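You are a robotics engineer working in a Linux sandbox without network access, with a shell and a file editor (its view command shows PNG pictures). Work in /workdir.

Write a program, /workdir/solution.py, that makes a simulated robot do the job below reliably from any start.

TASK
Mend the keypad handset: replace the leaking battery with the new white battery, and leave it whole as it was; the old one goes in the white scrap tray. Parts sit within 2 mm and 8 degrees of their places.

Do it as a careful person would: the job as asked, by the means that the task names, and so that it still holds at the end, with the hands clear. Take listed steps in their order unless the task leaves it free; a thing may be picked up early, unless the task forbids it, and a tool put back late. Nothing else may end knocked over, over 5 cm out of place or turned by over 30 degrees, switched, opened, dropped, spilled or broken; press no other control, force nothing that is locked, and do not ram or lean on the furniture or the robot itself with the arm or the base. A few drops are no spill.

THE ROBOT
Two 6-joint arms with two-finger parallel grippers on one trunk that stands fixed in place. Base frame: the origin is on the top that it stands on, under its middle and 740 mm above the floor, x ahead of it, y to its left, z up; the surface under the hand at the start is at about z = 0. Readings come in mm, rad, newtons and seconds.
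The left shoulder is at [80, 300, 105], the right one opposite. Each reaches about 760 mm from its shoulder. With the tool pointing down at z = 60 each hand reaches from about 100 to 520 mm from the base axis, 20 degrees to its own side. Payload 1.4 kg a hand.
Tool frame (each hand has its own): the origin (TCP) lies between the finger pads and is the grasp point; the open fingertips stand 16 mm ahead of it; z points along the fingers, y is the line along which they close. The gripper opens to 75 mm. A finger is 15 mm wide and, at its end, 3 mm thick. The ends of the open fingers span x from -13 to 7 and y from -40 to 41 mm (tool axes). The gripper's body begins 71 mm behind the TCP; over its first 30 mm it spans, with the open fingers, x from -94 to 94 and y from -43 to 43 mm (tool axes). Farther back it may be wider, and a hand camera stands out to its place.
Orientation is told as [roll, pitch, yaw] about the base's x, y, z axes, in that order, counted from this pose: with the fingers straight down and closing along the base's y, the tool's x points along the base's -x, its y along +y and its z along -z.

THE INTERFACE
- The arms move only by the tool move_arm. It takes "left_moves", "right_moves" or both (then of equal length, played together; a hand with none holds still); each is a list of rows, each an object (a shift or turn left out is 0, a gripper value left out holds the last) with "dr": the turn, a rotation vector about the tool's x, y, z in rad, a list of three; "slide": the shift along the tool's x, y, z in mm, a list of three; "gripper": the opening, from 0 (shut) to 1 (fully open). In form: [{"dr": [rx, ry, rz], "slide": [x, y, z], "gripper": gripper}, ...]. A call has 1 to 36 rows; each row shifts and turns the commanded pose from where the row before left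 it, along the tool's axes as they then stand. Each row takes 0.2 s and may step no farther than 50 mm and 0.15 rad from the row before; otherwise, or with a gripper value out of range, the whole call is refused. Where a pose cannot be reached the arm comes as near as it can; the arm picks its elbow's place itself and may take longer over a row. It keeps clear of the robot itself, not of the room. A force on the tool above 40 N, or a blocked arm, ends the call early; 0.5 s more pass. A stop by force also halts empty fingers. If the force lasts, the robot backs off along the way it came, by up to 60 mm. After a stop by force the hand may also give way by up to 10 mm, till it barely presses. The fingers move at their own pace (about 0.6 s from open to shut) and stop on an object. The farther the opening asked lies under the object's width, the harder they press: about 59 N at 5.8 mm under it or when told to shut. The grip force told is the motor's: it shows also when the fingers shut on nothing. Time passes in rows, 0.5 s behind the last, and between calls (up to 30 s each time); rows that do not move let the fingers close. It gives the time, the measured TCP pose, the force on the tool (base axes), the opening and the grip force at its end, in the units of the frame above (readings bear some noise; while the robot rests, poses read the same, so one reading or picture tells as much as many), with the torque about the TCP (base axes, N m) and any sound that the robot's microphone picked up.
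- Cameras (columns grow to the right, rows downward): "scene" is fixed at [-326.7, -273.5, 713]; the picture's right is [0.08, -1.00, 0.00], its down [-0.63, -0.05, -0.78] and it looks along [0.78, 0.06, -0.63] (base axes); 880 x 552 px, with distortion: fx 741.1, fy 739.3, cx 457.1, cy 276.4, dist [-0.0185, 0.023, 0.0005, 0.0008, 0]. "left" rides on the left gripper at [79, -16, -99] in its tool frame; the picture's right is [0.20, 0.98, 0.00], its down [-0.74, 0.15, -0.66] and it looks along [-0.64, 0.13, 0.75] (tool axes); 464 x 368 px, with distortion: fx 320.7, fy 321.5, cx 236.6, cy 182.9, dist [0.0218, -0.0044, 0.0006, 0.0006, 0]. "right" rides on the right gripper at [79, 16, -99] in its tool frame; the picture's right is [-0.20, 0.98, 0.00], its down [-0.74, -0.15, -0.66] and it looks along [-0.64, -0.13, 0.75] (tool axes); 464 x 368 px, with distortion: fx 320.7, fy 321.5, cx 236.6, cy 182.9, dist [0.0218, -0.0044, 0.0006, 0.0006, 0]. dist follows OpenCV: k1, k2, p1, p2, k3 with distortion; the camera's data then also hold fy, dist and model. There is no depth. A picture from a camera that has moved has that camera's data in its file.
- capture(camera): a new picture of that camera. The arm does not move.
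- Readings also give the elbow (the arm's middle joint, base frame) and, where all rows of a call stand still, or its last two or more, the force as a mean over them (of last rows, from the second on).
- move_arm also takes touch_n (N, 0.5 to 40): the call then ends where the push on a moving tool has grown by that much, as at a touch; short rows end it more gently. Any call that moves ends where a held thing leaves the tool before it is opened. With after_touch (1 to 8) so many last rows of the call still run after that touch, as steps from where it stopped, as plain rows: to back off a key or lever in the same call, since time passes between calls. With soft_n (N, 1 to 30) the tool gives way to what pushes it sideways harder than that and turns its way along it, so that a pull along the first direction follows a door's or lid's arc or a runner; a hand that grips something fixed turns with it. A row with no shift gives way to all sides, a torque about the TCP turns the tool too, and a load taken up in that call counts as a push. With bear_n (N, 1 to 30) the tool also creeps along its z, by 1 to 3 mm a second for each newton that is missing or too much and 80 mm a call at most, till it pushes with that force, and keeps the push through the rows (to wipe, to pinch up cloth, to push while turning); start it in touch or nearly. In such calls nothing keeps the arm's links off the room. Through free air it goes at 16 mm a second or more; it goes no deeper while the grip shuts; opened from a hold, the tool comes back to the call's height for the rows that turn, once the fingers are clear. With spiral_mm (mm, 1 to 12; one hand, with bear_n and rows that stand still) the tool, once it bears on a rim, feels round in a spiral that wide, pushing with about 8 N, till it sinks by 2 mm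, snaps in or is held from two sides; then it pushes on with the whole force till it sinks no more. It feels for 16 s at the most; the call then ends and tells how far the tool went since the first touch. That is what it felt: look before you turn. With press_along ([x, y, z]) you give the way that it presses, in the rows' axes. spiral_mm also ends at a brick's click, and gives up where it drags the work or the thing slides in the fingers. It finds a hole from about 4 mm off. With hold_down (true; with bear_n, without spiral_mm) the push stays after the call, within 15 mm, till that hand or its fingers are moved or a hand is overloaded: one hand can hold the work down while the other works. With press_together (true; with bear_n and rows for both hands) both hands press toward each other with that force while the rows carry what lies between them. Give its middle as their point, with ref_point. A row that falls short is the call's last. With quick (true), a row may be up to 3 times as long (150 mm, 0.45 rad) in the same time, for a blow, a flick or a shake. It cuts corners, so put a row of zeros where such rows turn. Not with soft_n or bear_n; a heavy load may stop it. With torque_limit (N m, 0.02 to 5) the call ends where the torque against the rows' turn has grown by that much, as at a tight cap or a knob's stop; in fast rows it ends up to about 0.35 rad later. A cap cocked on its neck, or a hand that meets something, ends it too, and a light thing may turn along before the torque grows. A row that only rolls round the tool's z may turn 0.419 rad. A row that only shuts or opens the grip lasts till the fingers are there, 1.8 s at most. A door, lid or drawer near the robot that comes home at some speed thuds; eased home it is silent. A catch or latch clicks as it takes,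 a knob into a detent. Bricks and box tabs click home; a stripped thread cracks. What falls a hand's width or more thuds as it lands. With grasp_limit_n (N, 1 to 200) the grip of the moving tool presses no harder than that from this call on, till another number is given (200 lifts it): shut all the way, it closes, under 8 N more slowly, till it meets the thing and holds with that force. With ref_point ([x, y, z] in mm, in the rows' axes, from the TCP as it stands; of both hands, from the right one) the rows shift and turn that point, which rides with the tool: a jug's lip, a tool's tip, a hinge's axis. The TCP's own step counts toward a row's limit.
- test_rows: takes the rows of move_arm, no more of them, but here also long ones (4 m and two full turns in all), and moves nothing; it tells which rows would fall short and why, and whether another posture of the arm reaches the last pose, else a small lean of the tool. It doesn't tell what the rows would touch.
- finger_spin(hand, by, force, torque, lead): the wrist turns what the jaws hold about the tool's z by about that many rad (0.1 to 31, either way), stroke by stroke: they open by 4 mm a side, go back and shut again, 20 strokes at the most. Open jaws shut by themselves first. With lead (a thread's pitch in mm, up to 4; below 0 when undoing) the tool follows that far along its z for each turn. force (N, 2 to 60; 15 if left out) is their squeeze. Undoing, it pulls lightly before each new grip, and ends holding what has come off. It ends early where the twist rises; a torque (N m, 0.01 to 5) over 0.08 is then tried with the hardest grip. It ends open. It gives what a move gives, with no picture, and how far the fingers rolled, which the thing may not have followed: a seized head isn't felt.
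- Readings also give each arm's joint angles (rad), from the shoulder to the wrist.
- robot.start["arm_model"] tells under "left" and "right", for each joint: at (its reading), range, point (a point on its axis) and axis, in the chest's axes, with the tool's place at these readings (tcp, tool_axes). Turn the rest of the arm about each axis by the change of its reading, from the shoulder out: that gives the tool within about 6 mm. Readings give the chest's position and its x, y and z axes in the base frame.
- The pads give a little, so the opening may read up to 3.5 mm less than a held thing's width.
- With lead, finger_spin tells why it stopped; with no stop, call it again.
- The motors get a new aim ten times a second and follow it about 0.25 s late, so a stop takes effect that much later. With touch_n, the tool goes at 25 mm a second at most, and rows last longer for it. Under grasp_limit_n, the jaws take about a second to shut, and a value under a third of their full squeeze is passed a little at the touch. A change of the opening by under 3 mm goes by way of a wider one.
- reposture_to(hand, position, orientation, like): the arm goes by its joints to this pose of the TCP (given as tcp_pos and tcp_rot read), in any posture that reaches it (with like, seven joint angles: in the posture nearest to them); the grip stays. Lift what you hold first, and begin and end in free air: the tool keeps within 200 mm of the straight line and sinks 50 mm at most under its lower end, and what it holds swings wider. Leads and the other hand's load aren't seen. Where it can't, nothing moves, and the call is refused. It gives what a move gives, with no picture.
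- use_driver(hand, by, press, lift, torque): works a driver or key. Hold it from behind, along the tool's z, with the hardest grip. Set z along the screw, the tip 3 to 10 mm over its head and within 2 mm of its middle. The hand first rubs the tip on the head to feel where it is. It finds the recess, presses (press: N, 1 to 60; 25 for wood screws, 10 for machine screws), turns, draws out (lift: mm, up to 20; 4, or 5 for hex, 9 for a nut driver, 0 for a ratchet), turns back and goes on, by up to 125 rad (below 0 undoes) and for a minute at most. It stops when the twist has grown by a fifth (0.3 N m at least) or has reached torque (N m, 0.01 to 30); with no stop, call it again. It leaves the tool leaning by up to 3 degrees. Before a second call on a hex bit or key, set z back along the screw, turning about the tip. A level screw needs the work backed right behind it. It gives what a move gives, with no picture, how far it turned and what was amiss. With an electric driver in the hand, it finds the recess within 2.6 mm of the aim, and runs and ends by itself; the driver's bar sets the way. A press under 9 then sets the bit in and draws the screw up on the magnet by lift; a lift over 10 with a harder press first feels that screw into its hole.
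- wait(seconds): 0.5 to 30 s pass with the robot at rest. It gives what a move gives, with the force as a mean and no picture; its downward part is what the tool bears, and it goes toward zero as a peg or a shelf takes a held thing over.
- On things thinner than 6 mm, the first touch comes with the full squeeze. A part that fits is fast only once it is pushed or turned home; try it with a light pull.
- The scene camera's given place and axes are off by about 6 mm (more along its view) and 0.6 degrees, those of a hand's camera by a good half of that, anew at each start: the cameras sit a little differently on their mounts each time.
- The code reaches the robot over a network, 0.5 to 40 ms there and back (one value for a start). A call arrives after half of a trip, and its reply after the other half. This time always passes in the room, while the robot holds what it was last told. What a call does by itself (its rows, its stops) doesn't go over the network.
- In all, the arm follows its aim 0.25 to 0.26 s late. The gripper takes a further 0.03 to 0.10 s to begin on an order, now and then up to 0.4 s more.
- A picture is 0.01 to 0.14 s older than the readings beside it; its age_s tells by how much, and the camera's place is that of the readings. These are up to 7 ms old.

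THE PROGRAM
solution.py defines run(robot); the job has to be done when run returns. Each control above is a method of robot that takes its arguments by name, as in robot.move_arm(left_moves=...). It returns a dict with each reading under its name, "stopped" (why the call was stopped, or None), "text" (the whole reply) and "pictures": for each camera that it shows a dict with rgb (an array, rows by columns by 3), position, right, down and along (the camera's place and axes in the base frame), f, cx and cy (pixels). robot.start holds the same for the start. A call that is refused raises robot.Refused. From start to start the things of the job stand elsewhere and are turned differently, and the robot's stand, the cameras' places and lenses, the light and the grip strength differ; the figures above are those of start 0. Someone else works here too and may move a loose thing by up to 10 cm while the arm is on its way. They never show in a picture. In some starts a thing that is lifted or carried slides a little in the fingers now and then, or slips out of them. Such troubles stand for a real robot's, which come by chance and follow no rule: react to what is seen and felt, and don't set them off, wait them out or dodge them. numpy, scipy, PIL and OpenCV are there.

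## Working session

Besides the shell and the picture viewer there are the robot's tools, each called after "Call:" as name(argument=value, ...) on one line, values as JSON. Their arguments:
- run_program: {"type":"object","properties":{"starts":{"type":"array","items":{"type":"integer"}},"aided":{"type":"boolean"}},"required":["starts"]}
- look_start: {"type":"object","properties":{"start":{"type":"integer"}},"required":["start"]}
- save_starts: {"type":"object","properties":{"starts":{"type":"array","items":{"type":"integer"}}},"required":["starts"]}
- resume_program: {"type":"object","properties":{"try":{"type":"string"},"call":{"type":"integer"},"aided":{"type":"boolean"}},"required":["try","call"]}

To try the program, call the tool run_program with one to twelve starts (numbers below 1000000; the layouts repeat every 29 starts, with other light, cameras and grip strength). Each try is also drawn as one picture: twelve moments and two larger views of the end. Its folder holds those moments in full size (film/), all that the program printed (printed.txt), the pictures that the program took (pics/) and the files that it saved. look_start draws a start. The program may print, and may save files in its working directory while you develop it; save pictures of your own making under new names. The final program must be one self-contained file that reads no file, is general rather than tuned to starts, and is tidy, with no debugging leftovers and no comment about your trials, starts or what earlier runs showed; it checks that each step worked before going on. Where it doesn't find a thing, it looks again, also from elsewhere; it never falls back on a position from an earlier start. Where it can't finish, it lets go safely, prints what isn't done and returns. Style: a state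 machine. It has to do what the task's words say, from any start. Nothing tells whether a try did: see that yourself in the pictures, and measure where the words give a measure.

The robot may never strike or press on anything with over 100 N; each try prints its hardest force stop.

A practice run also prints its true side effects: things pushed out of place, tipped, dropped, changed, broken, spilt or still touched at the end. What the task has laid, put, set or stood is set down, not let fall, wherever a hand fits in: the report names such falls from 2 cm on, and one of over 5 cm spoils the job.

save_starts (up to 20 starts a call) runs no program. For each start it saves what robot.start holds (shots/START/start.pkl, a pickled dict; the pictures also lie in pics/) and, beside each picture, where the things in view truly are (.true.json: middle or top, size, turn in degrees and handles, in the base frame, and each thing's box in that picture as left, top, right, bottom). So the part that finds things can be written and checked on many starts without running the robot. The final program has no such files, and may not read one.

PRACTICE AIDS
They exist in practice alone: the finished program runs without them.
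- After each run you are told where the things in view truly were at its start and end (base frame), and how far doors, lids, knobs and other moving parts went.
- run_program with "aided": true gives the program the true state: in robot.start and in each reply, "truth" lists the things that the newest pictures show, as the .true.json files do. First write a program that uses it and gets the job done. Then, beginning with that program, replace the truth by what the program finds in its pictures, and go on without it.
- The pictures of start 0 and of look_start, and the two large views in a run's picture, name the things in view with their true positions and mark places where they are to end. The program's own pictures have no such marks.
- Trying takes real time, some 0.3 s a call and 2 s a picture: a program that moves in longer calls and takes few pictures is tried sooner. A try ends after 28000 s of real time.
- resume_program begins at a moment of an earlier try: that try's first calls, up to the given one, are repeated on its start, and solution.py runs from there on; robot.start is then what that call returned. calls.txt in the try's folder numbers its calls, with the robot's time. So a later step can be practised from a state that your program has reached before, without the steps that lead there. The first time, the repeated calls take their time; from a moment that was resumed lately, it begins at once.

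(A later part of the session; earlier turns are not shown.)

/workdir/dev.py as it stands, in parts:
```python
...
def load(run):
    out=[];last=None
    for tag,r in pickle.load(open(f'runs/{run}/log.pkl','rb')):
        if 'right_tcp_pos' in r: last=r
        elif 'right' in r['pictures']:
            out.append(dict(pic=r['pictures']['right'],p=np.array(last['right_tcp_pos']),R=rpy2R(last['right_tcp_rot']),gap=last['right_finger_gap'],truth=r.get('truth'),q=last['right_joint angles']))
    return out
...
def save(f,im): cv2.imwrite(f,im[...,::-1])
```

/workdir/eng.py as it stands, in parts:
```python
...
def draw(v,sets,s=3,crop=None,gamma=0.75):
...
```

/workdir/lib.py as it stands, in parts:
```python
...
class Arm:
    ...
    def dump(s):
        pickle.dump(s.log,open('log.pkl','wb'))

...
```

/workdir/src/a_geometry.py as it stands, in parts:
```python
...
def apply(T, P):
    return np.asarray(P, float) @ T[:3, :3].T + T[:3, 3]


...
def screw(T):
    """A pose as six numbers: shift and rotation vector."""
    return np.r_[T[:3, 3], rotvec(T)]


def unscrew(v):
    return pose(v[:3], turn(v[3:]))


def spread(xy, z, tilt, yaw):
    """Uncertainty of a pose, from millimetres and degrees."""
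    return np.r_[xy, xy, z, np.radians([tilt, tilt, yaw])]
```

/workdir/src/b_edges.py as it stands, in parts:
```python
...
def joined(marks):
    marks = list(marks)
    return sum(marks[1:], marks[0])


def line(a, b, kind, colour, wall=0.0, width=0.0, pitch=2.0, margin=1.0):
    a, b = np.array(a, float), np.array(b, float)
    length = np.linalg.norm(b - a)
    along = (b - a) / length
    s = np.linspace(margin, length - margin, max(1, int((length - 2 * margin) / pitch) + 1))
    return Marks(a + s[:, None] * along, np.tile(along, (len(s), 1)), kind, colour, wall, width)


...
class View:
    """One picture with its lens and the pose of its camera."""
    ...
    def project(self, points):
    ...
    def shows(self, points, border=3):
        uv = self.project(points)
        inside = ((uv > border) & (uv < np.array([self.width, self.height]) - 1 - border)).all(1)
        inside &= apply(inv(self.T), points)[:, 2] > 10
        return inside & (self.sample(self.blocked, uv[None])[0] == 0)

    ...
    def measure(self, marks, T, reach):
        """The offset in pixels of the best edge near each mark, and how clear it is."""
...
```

Call:
run_program(starts=[0,1,2,4,10,12,17,26,34], aided=true)

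```text
start 0: the program ran to its end; ended at 30 s after 44 calls; force stops 0; side effects: none; picture: runs/015_start0/film.png
truly, at the start (base frame, mm): new white battery middle [220.0, -240.0, 19.0], turned 0.0 degrees; green battery cover middle [375.0, -160.0, 23.0], turned 0.0 degrees; scrap top [510.0, -160.0, 13.0], turned 0.0 degrees; red work board middle [360.0, -180.0, 8.0], turned 0.0 degrees; keypad handset middle [360.0, -160.0, 19.0], turned 0.0 degrees; battery change leaflet middle [376.0, 128.0, 133.0], turned -10.0 degrees; white scrap tray middle [510.0, -160.0, 19.0], turned 0.0 degrees; yellow polishing cloth middle [789.0, 108.0, 16.0]
truly, at the end (base frame, mm): new white battery middle [220.0, -240.0, 19.0], turned 0.0 degrees; green battery cover middle [374.0, -160.0, 23.0], turned 0.0 degrees; keypad handset middle [360.0, -160.0, 19.0], turned 0.0 degrees; red work board middle [360.0, -180.0, 8.0], turned 0.0 degrees; battery change leaflet middle [376.0, 128.0, 133.0], turned -10.0 degrees; white scrap tray middle [510.0, -160.0, 19.0], turned 0.0 degrees; yellow polishing cloth middle [789.0, 108.0, 16.0]
 t 24.4 cmd [298.9 -80.4  31.4] pos [300.3, -81.5, 37.6] [-0.005, -0.004, -0.004] F [-0.7, 0.4, 1.9] T [-0.07, 0.0, 0.03] gap 38.0 0.1
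 t 25.2 cmd [298.9 -80.4  27.4] pos [300.2, -81.3, 33.6] [-0.005, -0.004, -0.004] F [0.3, 0.5, 1.5] T [-0.08, 0.04, 0.01] gap 38.0 0.1
 t 25.9 cmd [298.9 -80.4  23.4] pos [300.4, -81.0, 29.9] [-0.005, -0.005, -0.004] F [0.2, -0.4, 1.1] T [-0.03, -0.01, 0.02] gap 38.0 0.0
 t 26.7 cmd [298.9 -80.4  19.4] pos [300.5, -81.3, 26.8] [-0.004, -0.005, -0.005] F [-1.1, 0.5, 4.5] T [-0.09, -0.09, -0.03] gap 38.0 0.0
 t 27.4 cmd [298.9 -80.4  15.4] pos [300.5, -81.3, 26.7] [-0.004, -0.005, -0.005] F [1.5, 1.1, 6.6] T [-0.24, 0.04, 0.05] gap 38.0 0.0
 t 28.2 cmd [298.9 -80.4  11.4] pos [300.5, -81.3, 26.6] [-0.004, -0.005, -0.005] F [2.6, 2.4, 9.5] T [-0.26, 0.0, 0.01] gap 38.0 0.0
 t 28.9 cmd [298.9 -80.4   7.4] pos [300.4, -81.2, 26.5] [-0.004, -0.005, -0.005] F [2.8, 1.9, 12.3] T [-0.33, 0.02, 0.03] gap 38.0 0.1
 t 30.1 cmd [298.9 -80.4  77.4] pos [299.2, -82.7, 70.0] [-0.014, 0.012, -0.003] F [0.2, -0.1, -1.6] T [0.03, -0.09, 0.0] gap 38.0 0.0

start 1: the program ran to its end; ended at 32 s after 44 calls; force stops 0; side effects: none; picture: runs/015_start1/film.png
truly, at the start (base frame, mm): new white battery middle [220.0, -240.0, 19.0], turned 0.0 degrees; green battery cover middle [375.0, -160.0, 23.0], turned 0.0 degrees; scrap top [510.0, -160.0, 13.0], turned 0.0 degrees; red work board middle [360.0, -180.0, 8.0], turned 0.0 degrees; keypad handset middle [360.0, -160.0, 19.0], turned 0.0 degrees; white scrap tray middle [510.0, -160.0, 19.0], turned 0.0 degrees; battery change leaflet middle [295.0, 110.0, 133.0], turned 3.0 degrees
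truly, at the end (base frame, mm): new white battery middle [220.0, -240.0, 19.0], turned 0.0 degrees; green battery cover middle [374.0, -160.0, 23.0], turned 0.0 degrees; scrap top [510.0, -160.0, 13.0], turned 0.0 degrees; keypad handset middle [360.0, -160.0, 19.0], turned 0.0 degrees; red work board middle [360.0, -180.0, 8.0], turned 0.0 degrees; battery change leaflet middle [295.0, 110.0, 133.0], turned 3.0 degrees; white scrap tray middle [510.0, -160.0, 19.0], turned 0.0 degrees
 t 25.6 cmd [297.7 -79.   33.4] pos [301.3, -79.8, 38.6] [-0.004, -0.002, -0.004] F [-0.4, -0.2, 1.4] T [-0.02, 0.04, 0.02] gap 37.9 0.1
 t 26.4 cmd [297.7 -79.   29.4] pos [300.6, -80.7, 34.1] [-0.005, 0.0, -0.004] F [0.5, -0.1, 1.9] T [-0.08, 0.05, 0.02] gap 37.9 0.0
 t 27.2 cmd [297.7 -79.   25.4] pos [300.6, -80.6, 30.9] [-0.005, 0.002, -0.004] F [0.7, 0.6, 2.0] T [-0.06, 0.01, 0.01] gap 37.9 0.0
 t 28.0 cmd [297.7 -79.   21.4] pos [300.6, -80.3, 26.3] [-0.005, 0.002, -0.004] F [-0.1, -0.3, 2.4] T [-0.07, 0.03, 0.01] gap 37.9 0.0
 t 28.8 cmd [297.7 -79.   17.4] pos [301.0, -80.1, 24.9] [-0.005, 0.0, -0.004] F [-0.8, -0.8, 5.8] T [0.04, -0.06, 0.0] gap 37.8 0.1
 t 29.6 cmd [297.7 -79.   13.4] pos [300.9, -80.0, 24.8] [-0.003, 0.0, -0.004] F [1.2, 0.4, 8.2] T [0.09, -0.07, 0.0] gap 37.8 0.2
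 t 30.4 cmd [297.7 -79.    9.4] pos [300.9, -80.0, 24.6] [-0.003, 0.0, -0.004] F [1.8, 0.2, 8.9] T [0.06, -0.06, -0.03] gap 37.6 0.1
 t 31.6 cmd [297.7 -79.   79.4] pos [297.9, -82.8, 71.2] [-0.023, 0.025, -0.005] F [0.0, -0.7, -2.2] T [0.04, -0.06, 0.03] gap 38.0 0.1

start 2: the program ran to its end; ended at 30 s after 44 calls; force stops 0; side effects: none; picture: runs/015_start2/film.png
truly, at the start (base frame, mm): new white battery middle [220.0, -240.0, 19.0], turned 0.0 degrees; green battery cover middle [375.0, -160.0, 23.0], turned 0.0 degrees; scrap top [510.0, -160.0, 13.0], turned 0.0 degrees; battery change leaflet middle [404.0, 148.0, 133.0], turned 0.0 degrees; red work board middle [360.0, -180.0, 8.0], turned 0.0 degrees; keypad handset middle [360.0, -160.0, 19.0], turned 0.0 degrees; white scrap tray middle [510.0, -160.0, 19.0], turned 0.0 degrees; yellow polishing cloth middle [789.0, 108.0, 16.0]
truly, at the end (base frame, mm): new white battery middle [220.0, -240.0, 19.0], turned 0.0 degrees; green battery cover middle [374.0, -160.0, 23.0], turned 0.0 degrees; scrap top [510.0, -160.0, 13.0], turned 0.0 degrees; keypad handset middle [360.0, -160.0, 19.0], turned 0.0 degrees; red work board middle [360.0, -180.0, 8.0], turned 0.0 degrees; battery change leaflet middle [404.0, 148.0, 133.0], turned 0.0 degrees; white scrap tray middle [510.0, -160.0, 19.0], turned 0.0 degrees; yellow polishing cloth middle [789.0, 108.0, 16.0]
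 t 24.7 cmd [296.3 -79.2  31.6] pos [299.5, -79.4, 37.0] [-0.002, 0.007, 0.0] F [-0.1, 0.0, 1.3] T [-0.05, 0.01, 0.03] gap 37.3 0.0
 t 25.4 cmd [296.3 -79.2  27.6] pos [299.4, -79.1, 33.3] [-0.004, 0.009, 0.0] F [2.3, 0.7, 0.6] T [-0.06, 0.07, 0.01] gap 37.3 0.0
 t 26.2 cmd [296.3 -79.2  23.6] pos [299.2, -79.4, 29.8] [-0.004, 0.009, 0.0] F [0.1, -0.1, 1.6] T [-0.05, 0.03, 0.05] gap 37.3 0.0
 t 26.9 cmd [296.3 -79.2  19.6] pos [299.4, -79.1, 27.5] [-0.002, 0.007, 0.0] F [3.0, 0.5, 4.1] T [0.01, -0.02, 0.0] gap 37.2 0.1
 t 27.6 cmd [296.3 -79.2  15.6] pos [299.5, -79.0, 27.2] [-0.002, 0.007, 0.0] F [1.2, -0.2, 7.0] T [0.06, -0.03, 0.02] gap 37.2 0.1
 t 28.3 cmd [296.3 -79.2  11.6] pos [299.5, -79.0, 27.0] [-0.002, 0.007, 0.0] F [1.5, -0.6, 9.1] T [0.09, 0.0, -0.02] gap 37.1 0.0
 t 29.1 cmd [296.3 -79.2   7.6] pos [299.5, -78.7, 26.7] [-0.002, 0.007, 0.0] F [2.7, 0.1, 11.3] T [0.09, -0.07, -0.06] gap 37.1 0.0
 t 30.2 cmd [296.3 -79.2  77.6] pos [297.6, -81.4, 70.5] [-0.017, 0.028, 0.0] F [1.6, 1.1, -1.8] T [0.06, -0.04, 0.02] gap 37.4 0.0

start 4: the program ran to its end; ended at 32 s after 44 calls; force stops 0; side effects: none; picture: runs/015_start4/film.png
truly, at the start (base frame, mm): new white battery middle [220.0, -240.0, 19.0], turned 0.0 degrees; green battery cover middle [375.0, -160.0, 23.0], turned 0.0 degrees; scrap top [510.0, -160.0, 13.0], turned 0.0 degrees; red work board middle [360.0, -180.0, 8.0], turned 0.0 degrees; keypad handset middle [360.0, -160.0, 19.0], turned 0.0 degrees; white scrap tray middle [510.0, -160.0, 19.0], turned 0.0 degrees; battery change leaflet middle [318.0, 117.0, 133.0], turned -6.0 degrees; yellow polishing cloth middle [789.0, 108.0, 16.0]
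truly, at the end (base frame, mm): new white battery middle [220.0, -240.0, 19.0], turned 0.0 degrees; green battery cover middle [374.0, -160.0, 23.0], turned 0.0 degrees; scrap top [510.0, -160.0, 13.0], turned 0.0 degrees; keypad handset middle [360.0, -160.0, 19.0], turned 0.0 degrees; red work board middle [360.0, -180.0, 8.0], turned 0.0 degrees; battery change leaflet middle [318.0, 117.0, 133.0], turned -6.0 degrees; white scrap tray middle [510.0, -160.0, 19.0], turned 0.0 degrees; yellow polishing cloth middle [789.0, 108.0, 16.0]
 t 25.9 cmd [299.8 -78.2  33.1] pos [300.8, -80.1, 38.4] [0.002, -0.007, 0.002] F [0.0, 1.1, 0.8] T [-0.03, 0.01, -0.02] gap 37.4 0.1
 t 26.7 cmd [299.8 -78.2  29.1] pos [299.8, -80.5, 34.4] [0.002, -0.007, 0.002] F [0.3, 0.7, 0.6] T [-0.04, 0.06, 0.01] gap 37.4 0.0
 t 27.6 cmd [299.8 -78.2  25.1] pos [300.6, -80.4, 29.8] [0.002, -0.007, 0.002] F [0.1, -0.9, 1.3] T [-0.07, 0.03, 0.04] gap 37.4 0.1
 t 28.4 cmd [299.8 -78.2  21.1] pos [301.3, -79.5, 27.5] [0.002, -0.007, 0.002] F [-0.3, -1.6, 4.1] T [0.04, -0.09, 0.0] gap 37.4 0.0
 t 29.1 cmd [299.8 -78.2  17.1] pos [301.5, -79.7, 27.3] [0.002, -0.007, 0.002] F [0.0, -0.9, 6.0] T [0.02, -0.06, -0.01] gap 37.4 0.1
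 t 29.9 cmd [299.8 -78.2  13.1] pos [301.4, -79.5, 27.0] [0.004, -0.009, 0.002] F [2.0, -0.9, 7.9] T [0.0, -0.05, 0.02] gap 37.6 0.0
 t 30.8 cmd [299.8 -78.2   9.1] pos [301.5, -79.7, 26.7] [0.004, -0.009, 0.002] F [2.4, 1.0, 11.6] T [0.05, 0.01, -0.02] gap 37.6 0.0
 t 31.9 cmd [299.8 -78.2  79.1] pos [299.1, -82.0, 73.0] [-0.012, 0.012, 0.002] F [-1.0, -1.6, -1.8] T [0.01, -0.06, 0.0] gap 37.4 0.0

start 10: the program ran to its end; ended at 30 s after 44 calls; force stops 0; side effects: none; picture: runs/015_start10/film.png
truly, at the start (base frame, mm): new white battery middle [220.0, -240.0, 19.0], turned 0.0 degrees; green battery cover middle [375.0, -160.0, 23.0], turned 0.0 degrees; scrap top [348.0, -280.0, 13.0], turned -56.0 degrees; white scrap tray middle [348.0, -280.0, 19.0], turned -56.0 degrees; red work board middle [360.0, -180.0, 8.0], turned 0.0 degrees; keypad handset middle [360.0, -160.0, 19.0], turned 0.0 degrees; battery change leaflet middle [328.0, 133.0, 133.0], turned 5.0 degrees; yellow polishing cloth middle [789.0, 108.0, 16.0]
truly, at the end (base frame, mm): new white battery middle [220.0, -240.0, 19.0], turned 0.0 degrees; green battery cover middle [374.0, -160.0, 23.0], turned 0.0 degrees; scrap top [348.0, -280.0, 13.0], turned -56.0 degrees; keypad handset middle [360.0, -160.0, 19.0], turned 0.0 degrees; red work board middle [360.0, -180.0, 8.0], turned 0.0 degrees; battery change leaflet middle [328.0, 133.0, 133.0], turned 5.0 degrees; white scrap tray middle [348.0, -280.0, 19.0], turned -56.0 degrees; yellow polishing cloth middle [789.0, 108.0, 16.0]
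 t 24.1 cmd [298.  -77.2  31.4] pos [300.1, -80.2, 37.4] [-0.005, 0.002, -0.002] F [1.0, -0.8, 1.7] T [-0.05, -0.02, 0.03] gap 38.0 0.1
 t 24.8 cmd [298.  -77.2  27.4] pos [300.0, -80.1, 33.6] [-0.005, 0.002, -0.002] F [-0.5, 0.4, 1.4] T [-0.07, 0.0, 0.01] gap 38.0 0.0
 t 25.6 cmd [298.  -77.2  23.4] pos [300.5, -79.7, 28.9] [-0.005, 0.0, -0.002] F [0.1, 0.2, 1.7] T [-0.07, 0.01, 0.03] gap 38.0 0.0
 t 26.3 cmd [298.  -77.2  19.4] pos [300.8, -79.2, 25.6] [-0.005, 0.002, -0.002] F [2.5, 0.6, 4.4] T [-0.13, 0.02, 0.01] gap 38.0 0.4
 t 27.0 cmd [298.  -77.2  15.4] pos [300.5, -78.9, 25.6] [-0.005, 0.002, -0.002] F [2.8, 0.5, 5.6] T [-0.2, -0.01, 0.0] gap 38.0 0.1
 t 27.8 cmd [298.  -77.2  11.4] pos [300.4, -78.8, 25.4] [-0.005, 0.0, -0.002] F [1.2, 0.2, 8.8] T [-0.2, 0.02, 0.03] gap 37.8 0.3
 t 28.6 cmd [298.  -77.2   7.4] pos [300.5, -78.7, 25.2] [-0.005, 0.0, -0.002] F [0.0, 0.1, 12.1] T [-0.29, 0.02, 0.04] gap 37.8 0.3
 t 29.7 cmd [298.  -77.2  77.4] pos [298.4, -80.0, 69.7] [-0.021, 0.021, -0.002] F [-1.2, -2.0, -2.0] T [0.02, -0.06, 0.03] gap 38.2 0.1

start 12: the program ran to its end; ended at 32 s after 44 calls; force stops 0; side effects: none; picture: runs/015_start12/film.png
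truly, at the start (base frame, mm): new white battery middle [220.0, -240.0, 19.0], turned 0.0 degrees; green battery cover middle [375.0, -160.0, 23.0], turned 0.0 degrees; scrap top [510.0, -160.0, 13.0], turned 0.0 degrees; red work board middle [360.0, -180.0, 8.0], turned 0.0 degrees; keypad handset middle [360.0, -160.0, 19.0], turned 0.0 degrees; battery change leaflet middle [358.0, 117.0, 133.0], turned 3.0 degrees; white scrap tray middle [510.0, -160.0, 19.0], turned 0.0 degrees
truly, at the end (base frame, mm): new white battery middle [220.0, -240.0, 19.0], turned 0.0 degrees; green battery cover middle [374.0, -160.0, 23.0], turned 0.0 degrees; scrap top [510.0, -160.0, 13.0], turned 0.0 degrees; keypad handset middle [360.0, -160.0, 19.0], turned 0.0 degrees; red work board middle [360.0, -180.0, 8.0], turned 0.0 degrees; battery change leaflet middle [358.0, 117.0, 133.0], turned 3.0 degrees; white scrap tray middle [510.0, -160.0, 19.0], turned 0.0 degrees
 t 25.7 cmd [296.6 -78.7  34.4] pos [300.0, -79.7, 39.5] [-0.004, 0.0, 0.004] F [-1.7, -1.4, 1.4] T [-0.08, 0.06, 0.03] gap 37.9 0.1
 t 26.5 cmd [296.6 -78.7  30.4] pos [300.3, -79.5, 35.8] [-0.003, 0.002, 0.004] F [0.2, -0.9, 1.1] T [-0.03, 0.01, 0.03] gap 37.9 0.1
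 t 27.3 cmd [296.6 -78.7  26.4] pos [299.8, -79.5, 31.3] [-0.003, 0.002, 0.004] F [1.3, -0.2, 0.9] T [-0.01, 0.05, 0.05] gap 37.9 0.1
 t 28.1 cmd [296.6 -78.7  22.4] pos [299.9, -79.0, 27.4] [-0.003, 0.002, 0.004] F [-0.8, 0.5, 1.1] T [-0.04, -0.02, 0.05] gap 37.9 0.1
 t 28.9 cmd [296.6 -78.7  18.4] pos [300.1, -79.2, 25.8] [-0.003, 0.0, 0.004] F [-0.6, -0.2, 4.3] T [-0.13, 0.0, 0.03] gap 37.9 0.1
 t 29.6 cmd [296.6 -78.7  14.4] pos [299.9, -78.9, 25.8] [-0.002, 0.0, 0.004] F [3.5, 0.8, 6.8] T [-0.19, 0.02, 0.06] gap 37.9 0.2
 t 30.4 cmd [296.6 -78.7  10.4] pos [299.9, -78.9, 25.6] [-0.002, 0.0, 0.004] F [2.7, 1.5, 9.2] T [-0.23, -0.02, 0.06] gap 37.9 0.4
 t 31.7 cmd [296.6 -78.7  80.4] pos [298.1, -81.2, 72.9] [-0.018, 0.021, 0.004] F [-2.3, -2.9, -1.8] T [0.0, -0.03, 0.05] gap 37.9 0.0

start 17: the program ran to its end; ended at 31 s after 44 calls; force stops 0; side effects: none; picture: runs/015_start17/film.png
truly, at the start (base frame, mm): new white battery middle [220.0, -240.0, 19.0], turned 0.0 degrees; green battery cover middle [375.0, -160.0, 23.0], turned 0.0 degrees; scrap top [510.0, -160.0, 13.0], turned 0.0 degrees; battery change leaflet middle [387.0, 139.0, 133.0], turned 11.0 degrees; red work board middle [360.0, -180.0, 8.0], turned 0.0 degrees; keypad handset middle [360.0, -160.0, 19.0], turned 0.0 degrees; white scrap tray middle [510.0, -160.0, 19.0], turned 0.0 degrees; yellow polishing cloth middle [789.0, 108.0, 16.0]
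truly, at the end (base frame, mm): new white battery middle [220.0, -240.0, 19.0], turned 0.0 degrees; green battery cover middle [374.0, -160.0, 23.0], turned 0.0 degrees; scrap top [510.0, -160.0, 13.0], turned 0.0 degrees; keypad handset middle [360.0, -160.0, 19.0], turned 0.0 degrees; red work board middle [360.0, -180.0, 8.0], turned 0.0 degrees; battery change leaflet middle [387.0, 139.0, 133.0], turned 11.0 degrees; white scrap tray middle [510.0, -160.0, 19.0], turned 0.0 degrees; yellow polishing cloth middle [789.0, 108.0, 16.0]
 t 25.0 cmd [297.5 -79.3  33.8] pos [300.2, -80.0, 38.0] [0.0, -0.003, 0.002] F [-0.3, -1.8, 1.2] T [-0.03, 0.01, 0.02] gap 37.5 0.0
 t 25.8 cmd [297.5 -79.3  29.8] pos [299.5, -80.6, 34.4] [0.0, -0.001, 0.002] F [0.0, -0.5, 1.9] T [-0.06, 0.02, 0.01] gap 37.5 0.1
 t 26.5 cmd [297.5 -79.3  25.8] pos [300.5, -80.2, 30.0] [0.002, -0.003, 0.002] F [-0.3, -0.4, 1.8] T [-0.04, 0.03, -0.02] gap 37.5 0.2
 t 27.3 cmd [297.5 -79.3  21.8] pos [299.8, -80.0, 27.3] [0.0, -0.003, 0.002] F [0.3, -0.3, 3.3] T [0.03, 0.05, -0.01] gap 37.5 0.0
 t 28.0 cmd [297.5 -79.3  17.8] pos [299.8, -79.9, 27.0] [0.002, -0.003, 0.002] F [1.9, 0.2, 6.7] T [0.02, 0.08, -0.02] gap 37.5 0.1
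 t 28.8 cmd [297.5 -79.3  13.8] pos [299.9, -80.0, 26.9] [0.002, -0.003, 0.002] F [1.7, -0.5, 8.5] T [0.04, 0.02, 0.01] gap 37.5 0.1
 t 29.6 cmd [297.5 -79.3   9.8] pos [300.0, -79.8, 26.6] [0.002, -0.003, 0.002] F [3.2, -0.6, 11.3] T [0.1, 0.08, 0.0] gap 37.8 0.2
 t 30.7 cmd [297.5 -79.3  79.8] pos [298.5, -81.5, 72.1] [-0.014, 0.017, 0.002] F [-0.7, -1.7, -2.1] T [0.02, -0.05, -0.01] gap 37.5 0.0

start 26: the program ran to its end; ended at 30 s after 44 calls; force stops 0; side effects: none; picture: runs/015_start26/film.png
truly, at the start (base frame, mm): new white battery middle [220.0, -240.0, 19.0], turned 0.0 degrees; green battery cover middle [375.0, -160.0, 23.0], turned 0.0 degrees; scrap top [510.0, -160.0, 13.0], turned 0.0 degrees; red work board middle [360.0, -180.0, 8.0], turned 0.0 degrees; keypad handset middle [360.0, -160.0, 19.0], turned 0.0 degrees; battery change leaflet middle [327.0, 133.0, 133.0], turned 8.0 degrees; white scrap tray middle [510.0, -160.0, 19.0], turned 0.0 degrees; yellow polishing cloth middle [789.0, 108.0, 16.0]
truly, at the end (base frame, mm): new white battery middle [220.0, -240.0, 19.0], turned 0.0 degrees; green battery cover middle [374.0, -160.0, 23.0], turned 0.0 degrees; scrap top [510.0, -160.0, 13.0], turned 0.0 degrees; keypad handset middle [360.0, -160.0, 19.0], turned 0.0 degrees; red work board middle [360.0, -180.0, 8.0], turned 0.0 degrees; battery change leaflet middle [327.0, 133.0, 133.0], turned 8.0 degrees; white scrap tray middle [510.0, -160.0, 19.0], turned 0.0 degrees; yellow polishing cloth middle [789.0, 108.0, 16.0]
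 t 24.7 cmd [298.1 -81.1  33.7] pos [299.6, -81.2, 38.3] [-0.002, 0.0, -0.002] F [-0.8, -0.4, 1.3] T [-0.05, 0.04, 0.01] gap 38.0 0.1
 t 25.4 cmd [298.1 -81.1  29.7] pos [299.5, -81.6, 34.1] [-0.004, 0.0, -0.003] F [-0.2, -0.4, 0.9] T [-0.04, 0.01, 0.04] gap 38.0 0.0
 t 26.2 cmd [298.1 -81.1  25.7] pos [299.4, -81.3, 30.6] [-0.002, 0.0, -0.002] F [0.3, -0.3, 1.2] T [-0.11, 0.03, 0.0] gap 38.0 0.1
 t 26.9 cmd [298.1 -81.1  21.7] pos [300.2, -80.9, 26.8] [-0.002, 0.0, -0.003] F [0.3, -0.4, 0.4] T [-0.07, -0.02, 0.03] gap 38.0 0.1
 t 27.7 cmd [298.1 -81.1  17.7] pos [300.1, -80.7, 25.0] [-0.002, -0.002, -0.002] F [0.7, 0.7, 4.9] T [-0.13, -0.03, 0.02] gap 38.0 0.1
 t 28.4 cmd [298.1 -81.1  13.7] pos [300.4, -80.9, 24.9] [-0.002, -0.002, -0.003] F [0.7, 1.1, 6.7] T [-0.19, -0.04, 0.01] gap 38.0 0.0
 t 29.2 cmd [298.1 -81.1   9.7] pos [300.4, -80.9, 24.7] [-0.002, -0.002, -0.003] F [1.4, -0.1, 9.5] T [-0.25, -0.03, -0.01] gap 38.0 0.0
 t 30.3 cmd [298.1 -81.1  79.7] pos [297.2, -83.0, 73.3] [-0.019, 0.021, 0.0] F [-2.0, -1.4, -2.8] T [0.03, -0.12, 0.06] gap 38.0 0.1

start 34: the program ran to its end; ended at 30 s after 44 calls; force stops 0; side effects: none; picture: runs/015_start34/film.png
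truly, at the start (base frame, mm): new white battery middle [220.0, -240.0, 19.0], turned 0.0 degrees; green battery cover middle [375.0, -160.0, 23.0], turned 0.0 degrees; scrap top [510.0, -160.0, 13.0], turned 0.0 degrees; battery change leaflet middle [384.0, 164.0, 133.0], turned 4.0 degrees; red work board middle [360.0, -180.0, 8.0], turned 0.0 degrees; keypad handset middle [360.0, -160.0, 19.0], turned 0.0 degrees; white scrap tray middle [510.0, -160.0, 19.0], turned 0.0 degrees; yellow polishing cloth middle [789.0, 108.0, 16.0]
truly, at the end (base frame, mm): new white battery middle [220.0, -240.0, 19.0], turned 0.0 degrees; green battery cover middle [374.0, -160.0, 23.0], turned 0.0 degrees; scrap top [510.0, -160.0, 13.0], turned 0.0 degrees; keypad handset middle [360.0, -160.0, 19.0], turned 0.0 degrees; red work board middle [360.0, -180.0, 8.0], turned 0.0 degrees; battery change leaflet middle [384.0, 164.0, 133.0], turned 4.0 degrees; white scrap tray middle [510.0, -160.0, 19.0], turned 0.0 degrees; yellow polishing cloth middle [789.0, 108.0, 16.0]
 t 24.7 cmd [298.4 -80.8  33.1] pos [300.6, -81.0, 37.4] [-0.003, 0.002, -0.002] F [1.1, 0.0, 1.7] T [-0.04, 0.02, 0.0] gap 37.9 0.1
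 t 25.4 cmd [298.4 -80.8  29.1] pos [299.1, -81.4, 32.5] [-0.005, 0.003, 0.0] F [1.3, 0.6, 1.3] T [-0.1, 0.04, 0.0] gap 37.9 0.0
 t 26.1 cmd [298.4 -80.8  25.1] pos [299.9, -81.0, 29.9] [-0.003, 0.002, -0.002] F [0.4, -0.3, 0.8] T [-0.06, 0.02, 0.0] gap 37.9 0.0
 t 26.9 cmd [298.4 -80.8  21.1] pos [299.2, -81.3, 26.5] [-0.003, 0.002, -0.002] F [-0.1, 0.1, 1.2] T [-0.08, 0.01, -0.01] gap 37.9 0.0
 t 27.6 cmd [298.4 -80.8  17.1] pos [299.5, -81.3, 25.9] [-0.003, 0.002, -0.002] F [0.9, 1.3, 7.3] T [-0.14, 0.03, 0.0] gap 38.0 0.0
 t 28.3 cmd [298.4 -80.8  13.1] pos [299.7, -81.5, 25.8] [-0.003, 0.002, -0.002] F [3.1, 1.6, 8.8] T [-0.21, 0.11, -0.01] gap 38.0 0.1
 t 29.0 cmd [298.4 -80.8   9.1] pos [299.4, -81.2, 25.7] [-0.003, 0.002, -0.002] F [1.8, 1.3, 12.0] T [-0.27, 0.02, -0.02] gap 37.9 0.2
 t 30.2 cmd [298.4 -80.8  79.1] pos [298.4, -83.6, 70.0] [-0.019, 0.023, -0.002] F [0.3, 0.0, -2.0] T [0.05, -0.05, -0.01] gap 37.9 0.1
```

```bash
cd /workdir; cat > t4.py <<'EOF'
from eng import *
from scipy.optimize import least_squares
starts=[0,1,2,4,10,12,17,26,34]
M0=unscrew(np.array([79,16.3,-99.5,-0.515,-0.633,1.69]))
D={s:load(f'015_start{s}') for s in starts}
# vertices of the +y finger: outer G,F,A ; inner B,C,D,E
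Vx=np.array([[20,20,-45],[10,6,-12],[3,1.5,13],[2,0,14],[-4,0,12],[-9,0,6],[-25,0,-30]],float)
def marks(Vx,gap):
    out=[];idx=[]
    for s in (1,-1):
        W=Vx*[1,s,1]+[0,s*gap/2,0]
        for k in range(len(W)-1):
            a,b=(W[k],W[k+1]) if s>0 else (W[k+1],W[k])
            m=line(a,b,STEP,GREY,pitch=1.0 if 1<k<5 else 2,margin=.5); out.append(m)
            t=np.linalg.norm(m.at-W[k],axis=1)/np.linalg.norm(W[k+1]-W[k]); idx+= [(s,k,x) for x in t]
    return joined(out),np.array(idx)
if __name__=='__main__':
  ims=[]
  for k in (6,8,10):
    d=D[2][k]; v=View(d['pic']); v.T=M0; m,_=marks(Vx,d['gap'])
    ims.append(draw(v,[(m,np.eye(4),())],s=2))
  save('v/m.png',np.hstack(ims))
  # tip pixels by darkness
  for s in (2,0):
   for k in range(6,12):
    d=D[s][k]; im=d['pic']['rgb'].astype(float); dark=((im[...,0]-im[...,1])<20)&(im.max(2)<80)
    n,lab=cv2.connectedComponents(dark[100:300].astype(np.uint8)); out=[]
    for l in np.unique(lab[-1]):
        if l==0: continue
        ys,xs=np.nonzero(lab==l)
        if len(ys)>2000: out.append((xs[ys==ys.min()].mean().round(1),ys.min()+100))
    print(s,d['gap'],out)
EOF
python3 t4.py
```

```text
2 75.1 [(np.float64(126.5), np.int64(100)), (np.float64(330.5), np.int64(126))]
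2 60.1 [(np.float64(125.0), np.int64(100)), (np.float64(311.0), np.int64(129))]
2 45.2 [(np.float64(125.0), np.int64(100)), (np.float64(292.0), np.int64(132))]
2 30.0 [(np.float64(124.7), np.int64(100)), (np.float64(273.0), np.int64(136))]
2 14.8 [(np.float64(124.5), np.int64(100)), (np.float64(253.5), np.int64(139))]
2 0.0 [(np.float64(124.5), np.int64(100))]
0 74.9 [(np.float64(110.5), np.int64(100)), (np.float64(355.5), np.int64(100))]
0 60.1 [(np.float64(108.5), np.int64(100)), (np.float64(322.5), np.int64(115))]
0 44.7 [(np.float64(108.5), np.int64(100)), (np.float64(303.5), np.int64(118))]
0 29.8 [(np.float64(108.0), np.int64(100)), (np.float64(284.5), np.int64(122))]
0 15.0 [(np.float64(108.0), np.int64(100)), (np.float64(266.0), np.int64(125))]
0 0.0 [(np.float64(108.0), np.int64(100))]
```

View /workdir/v/m.png

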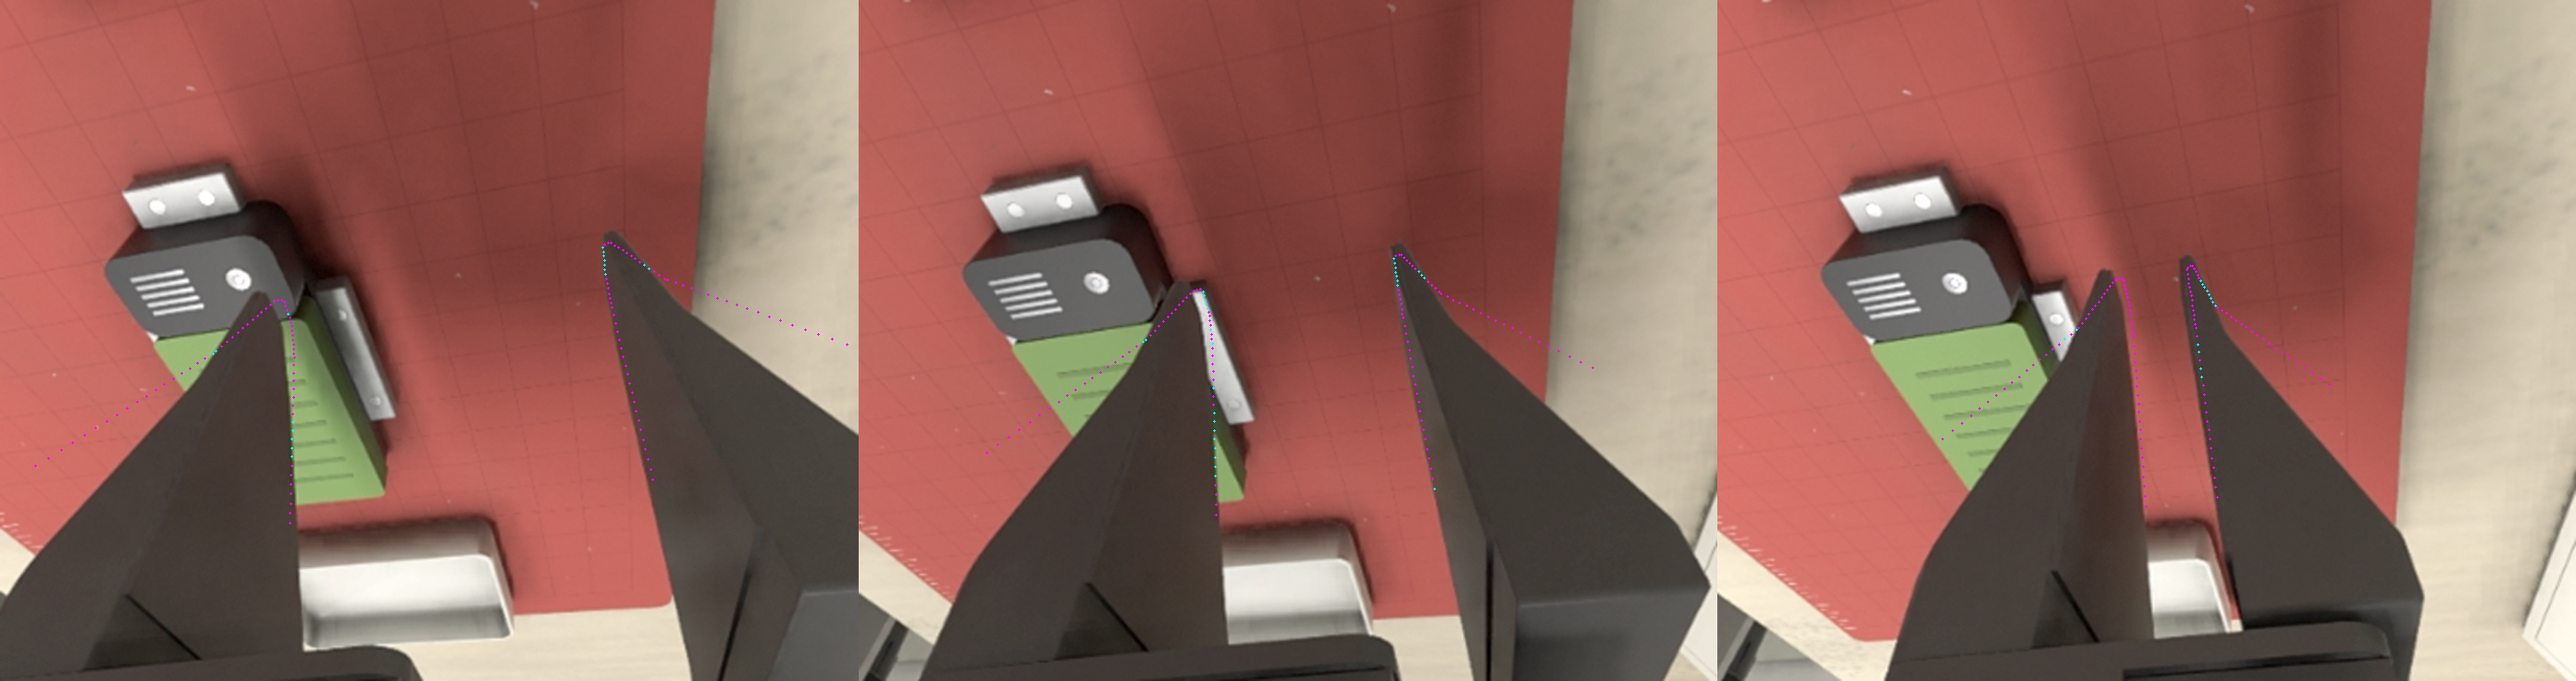

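```bash
cd /workdir; cat > t5.py <<'EOF'
from t4 import *
v=View(D[2][6]['pic']); v.T=M0
def tri(pl,pr,yo):
    def f(x): return np.r_[v.project([[x[0],-37.65-yo,x[1]]])[0]-pl, v.project([[x[0],37.65+yo,x[1]]])[0]-pr]
    r=least_squares(f,[0,10]); return [r.x[0],yo,r.x[1]]
def one(px,x):
    r=least_squares(lambda u:v.project([[x,-37.65-u[0],u[1]]])[0]-px,[0,0]); return [x,r.x[0],r.x[1]]
def oneR(px,x):
    r=least_squares(lambda u:v.project([[x,37.65+u[0],u[1]]])[0]-px,[0,0]); return [x,r.x[0],r.x[1]]
Vx=np.array([one((40,277),12),tri((105,206),(368,165),7),tri((137,158),(333,124.5),2),tri((143,157),(327,126),0),one((151,172),0),one((154,190),-6),one((161.5,310),-30)])
print(Vx)
A={s:np.zeros(6) for s in starts}   # tool pose in nominal tool frame
views={(s,k):View(D[s][k]['pic']) for s in starts for k in (3,4,5,6,7,8,9,10)}
for w in views.values(): w.T=M0; w.blocked[310:]=255
sig=spread(2.5,2.5,.3,.3)
for s in starts:
    m,_=marks(Vx,D[s][4]['gap']); f=views[s,4].fit(m,np.eye(4),sig,reach=24); A[s]=screw(f.T); print(s,A[s],f.share)
for it,span in enumerate((5,4,3,2,2)):
    obs=[]
    for (s,k),w in views.items():
        m,idx=marks(Vx,D[s][k]['gap']); T=unscrew(A[s]); ok=w.shows(apply(T,m.at))
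        off,cl,n=w.measure(m[ok],T,span); uv=w.project(apply(T,m.at[ok]))+off[:,None]*n
        g=cl>.5; obs.append((s,k,idx[ok][g],uv[g],n[g]))
    V0=Vx.copy()
    def res(x):
        W=x[:21].reshape(7,3); r=[]
        for s,k,idx,uv,n in obs:
            j=idx[:,1].astype(int); p=W[j]+(W[j+1]-W[j])*idx[:,2:3]; p=p+[0,D[s][k]['gap']/2,0]; p[:,1]*=idx[:,0]
            i=starts.index(s); r.append(((views[s,k].project(apply(unscrew(x[21+6*i:27+6*i]),p))-uv)*n).sum(1))
        return np.r_[np.concatenate(r),(x[21:].reshape(-1,6)/sig).ravel(),(W-V0).ravel()/2]
    f=least_squares(res,np.r_[Vx.ravel(),np.concatenate([A[s] for s in starts])],loss='soft_l1',f_scale=.5,x_scale=np.r_[np.ones(21),np.tile(sig,9)],max_nfev=8)
    Vx=f.x[:21].reshape(7,3); A={s:f.x[21+6*i:27+6*i] for i,s in enumerate(starts)}
    print(it,np.median(np.abs(f.fun)),np.percentile(np.abs(f.fun),90),len(f.fun))
print(Vx.round(2))
for s in starts: print(s,A[s][:3],np.degrees(A[s][3:]))
pickle.dump((Vx,A),open('fing.pkl','wb'))
ims=[]
for s,k in ((2,4),(0,4),(12,9)):
    ims.append(draw(views[s,k],[(marks(Vx,D[s][k]['gap'])[0],unscrew(A[s]),())],s=2,crop=(30,80,464,320)))
save('v/m.png',np.vstack(ims))
EOF
python3 t5.py
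```

```text
[[ 12.     16.671 -48.042]
 [  9.924   7.    -19.8  ]
 [  9.693   2.      6.836]
 [  8.835   0.      7.974]
 [  0.      0.6     9.234]
 [ -6.      0.487   4.028]
 [-30.     -2.029 -38.553]]
0 [ 1.232  4.793  7.192  0.001  0.008 -0.   ] 0.7642857142857142
1 [-8.364 -0.787 10.403  0.002  0.001 -0.003] 0.7785714285714286
2 [-0.316 -0.943  1.625  0.005  0.005 -0.003] 0.7357142857142858
4 [-1.782 -2.073  8.834  0.003  0.009 -0.002] 0.6785714285714286
10 [-5.599 -2.844 14.058  0.002  0.007 -0.002] 0.6571428571428571
12 [-5.813 -4.751  7.665  0.006  0.005 -0.005] 0.7928571428571428
17 [-5.885  1.224  4.055  0.002  0.007 -0.003] 0.7428571428571429
26 [ 4.251  0.607  3.947  0.003  0.005 -0.001] 0.7214285714285714
34 [-3.026  1.556  4.413  0.003  0.005 -0.003] 0.7571428571428571
0 0.1854583409081232 0.678001941825739 8862
1 0.15937641176744288 0.6188093818350148 9448
2 0.13570137070504376 0.527293753894343 9796
3 0.1196584757433159 0.43258595323832266 10008
4 0.1118773846739055 0.4200011975662833 10342
[[  8.25  20.05 -44.3 ]
 [  8.24   7.62 -14.56]
 [  8.4    2.56  12.62]
 [  7.38   0.2   12.96]
 [ -2.78   0.09  12.76]
 [-15.34   0.15  -0.87]
 [-46.17   2.22 -34.98]]
0 [2.041 4.778 2.374] [-0.026  0.091  0.184]
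1 [-7.73  -0.942  5.696] [-0.04  -0.306 -0.01 ]
2 [ 0.32  -0.845 -3.437] [ 0.238 -0.281  0.419]
4 [-0.983 -2.199  4.107] [-0.09   0.312 -0.003]
10 [-4.916 -3.039  9.527] [-0.118  0.084 -0.044]
12 [-4.981 -4.706  2.073] [ 0.273 -0.158  0.202]
17 [-5.164  1.258 -1.026] [-0.136  0.121  0.125]
26 [ 5.662  0.544 -1.812] [-0.006  0.237  0.054]
34 [-2.185  1.584 -0.884] [ 0.048 -0.235  0.086]
```

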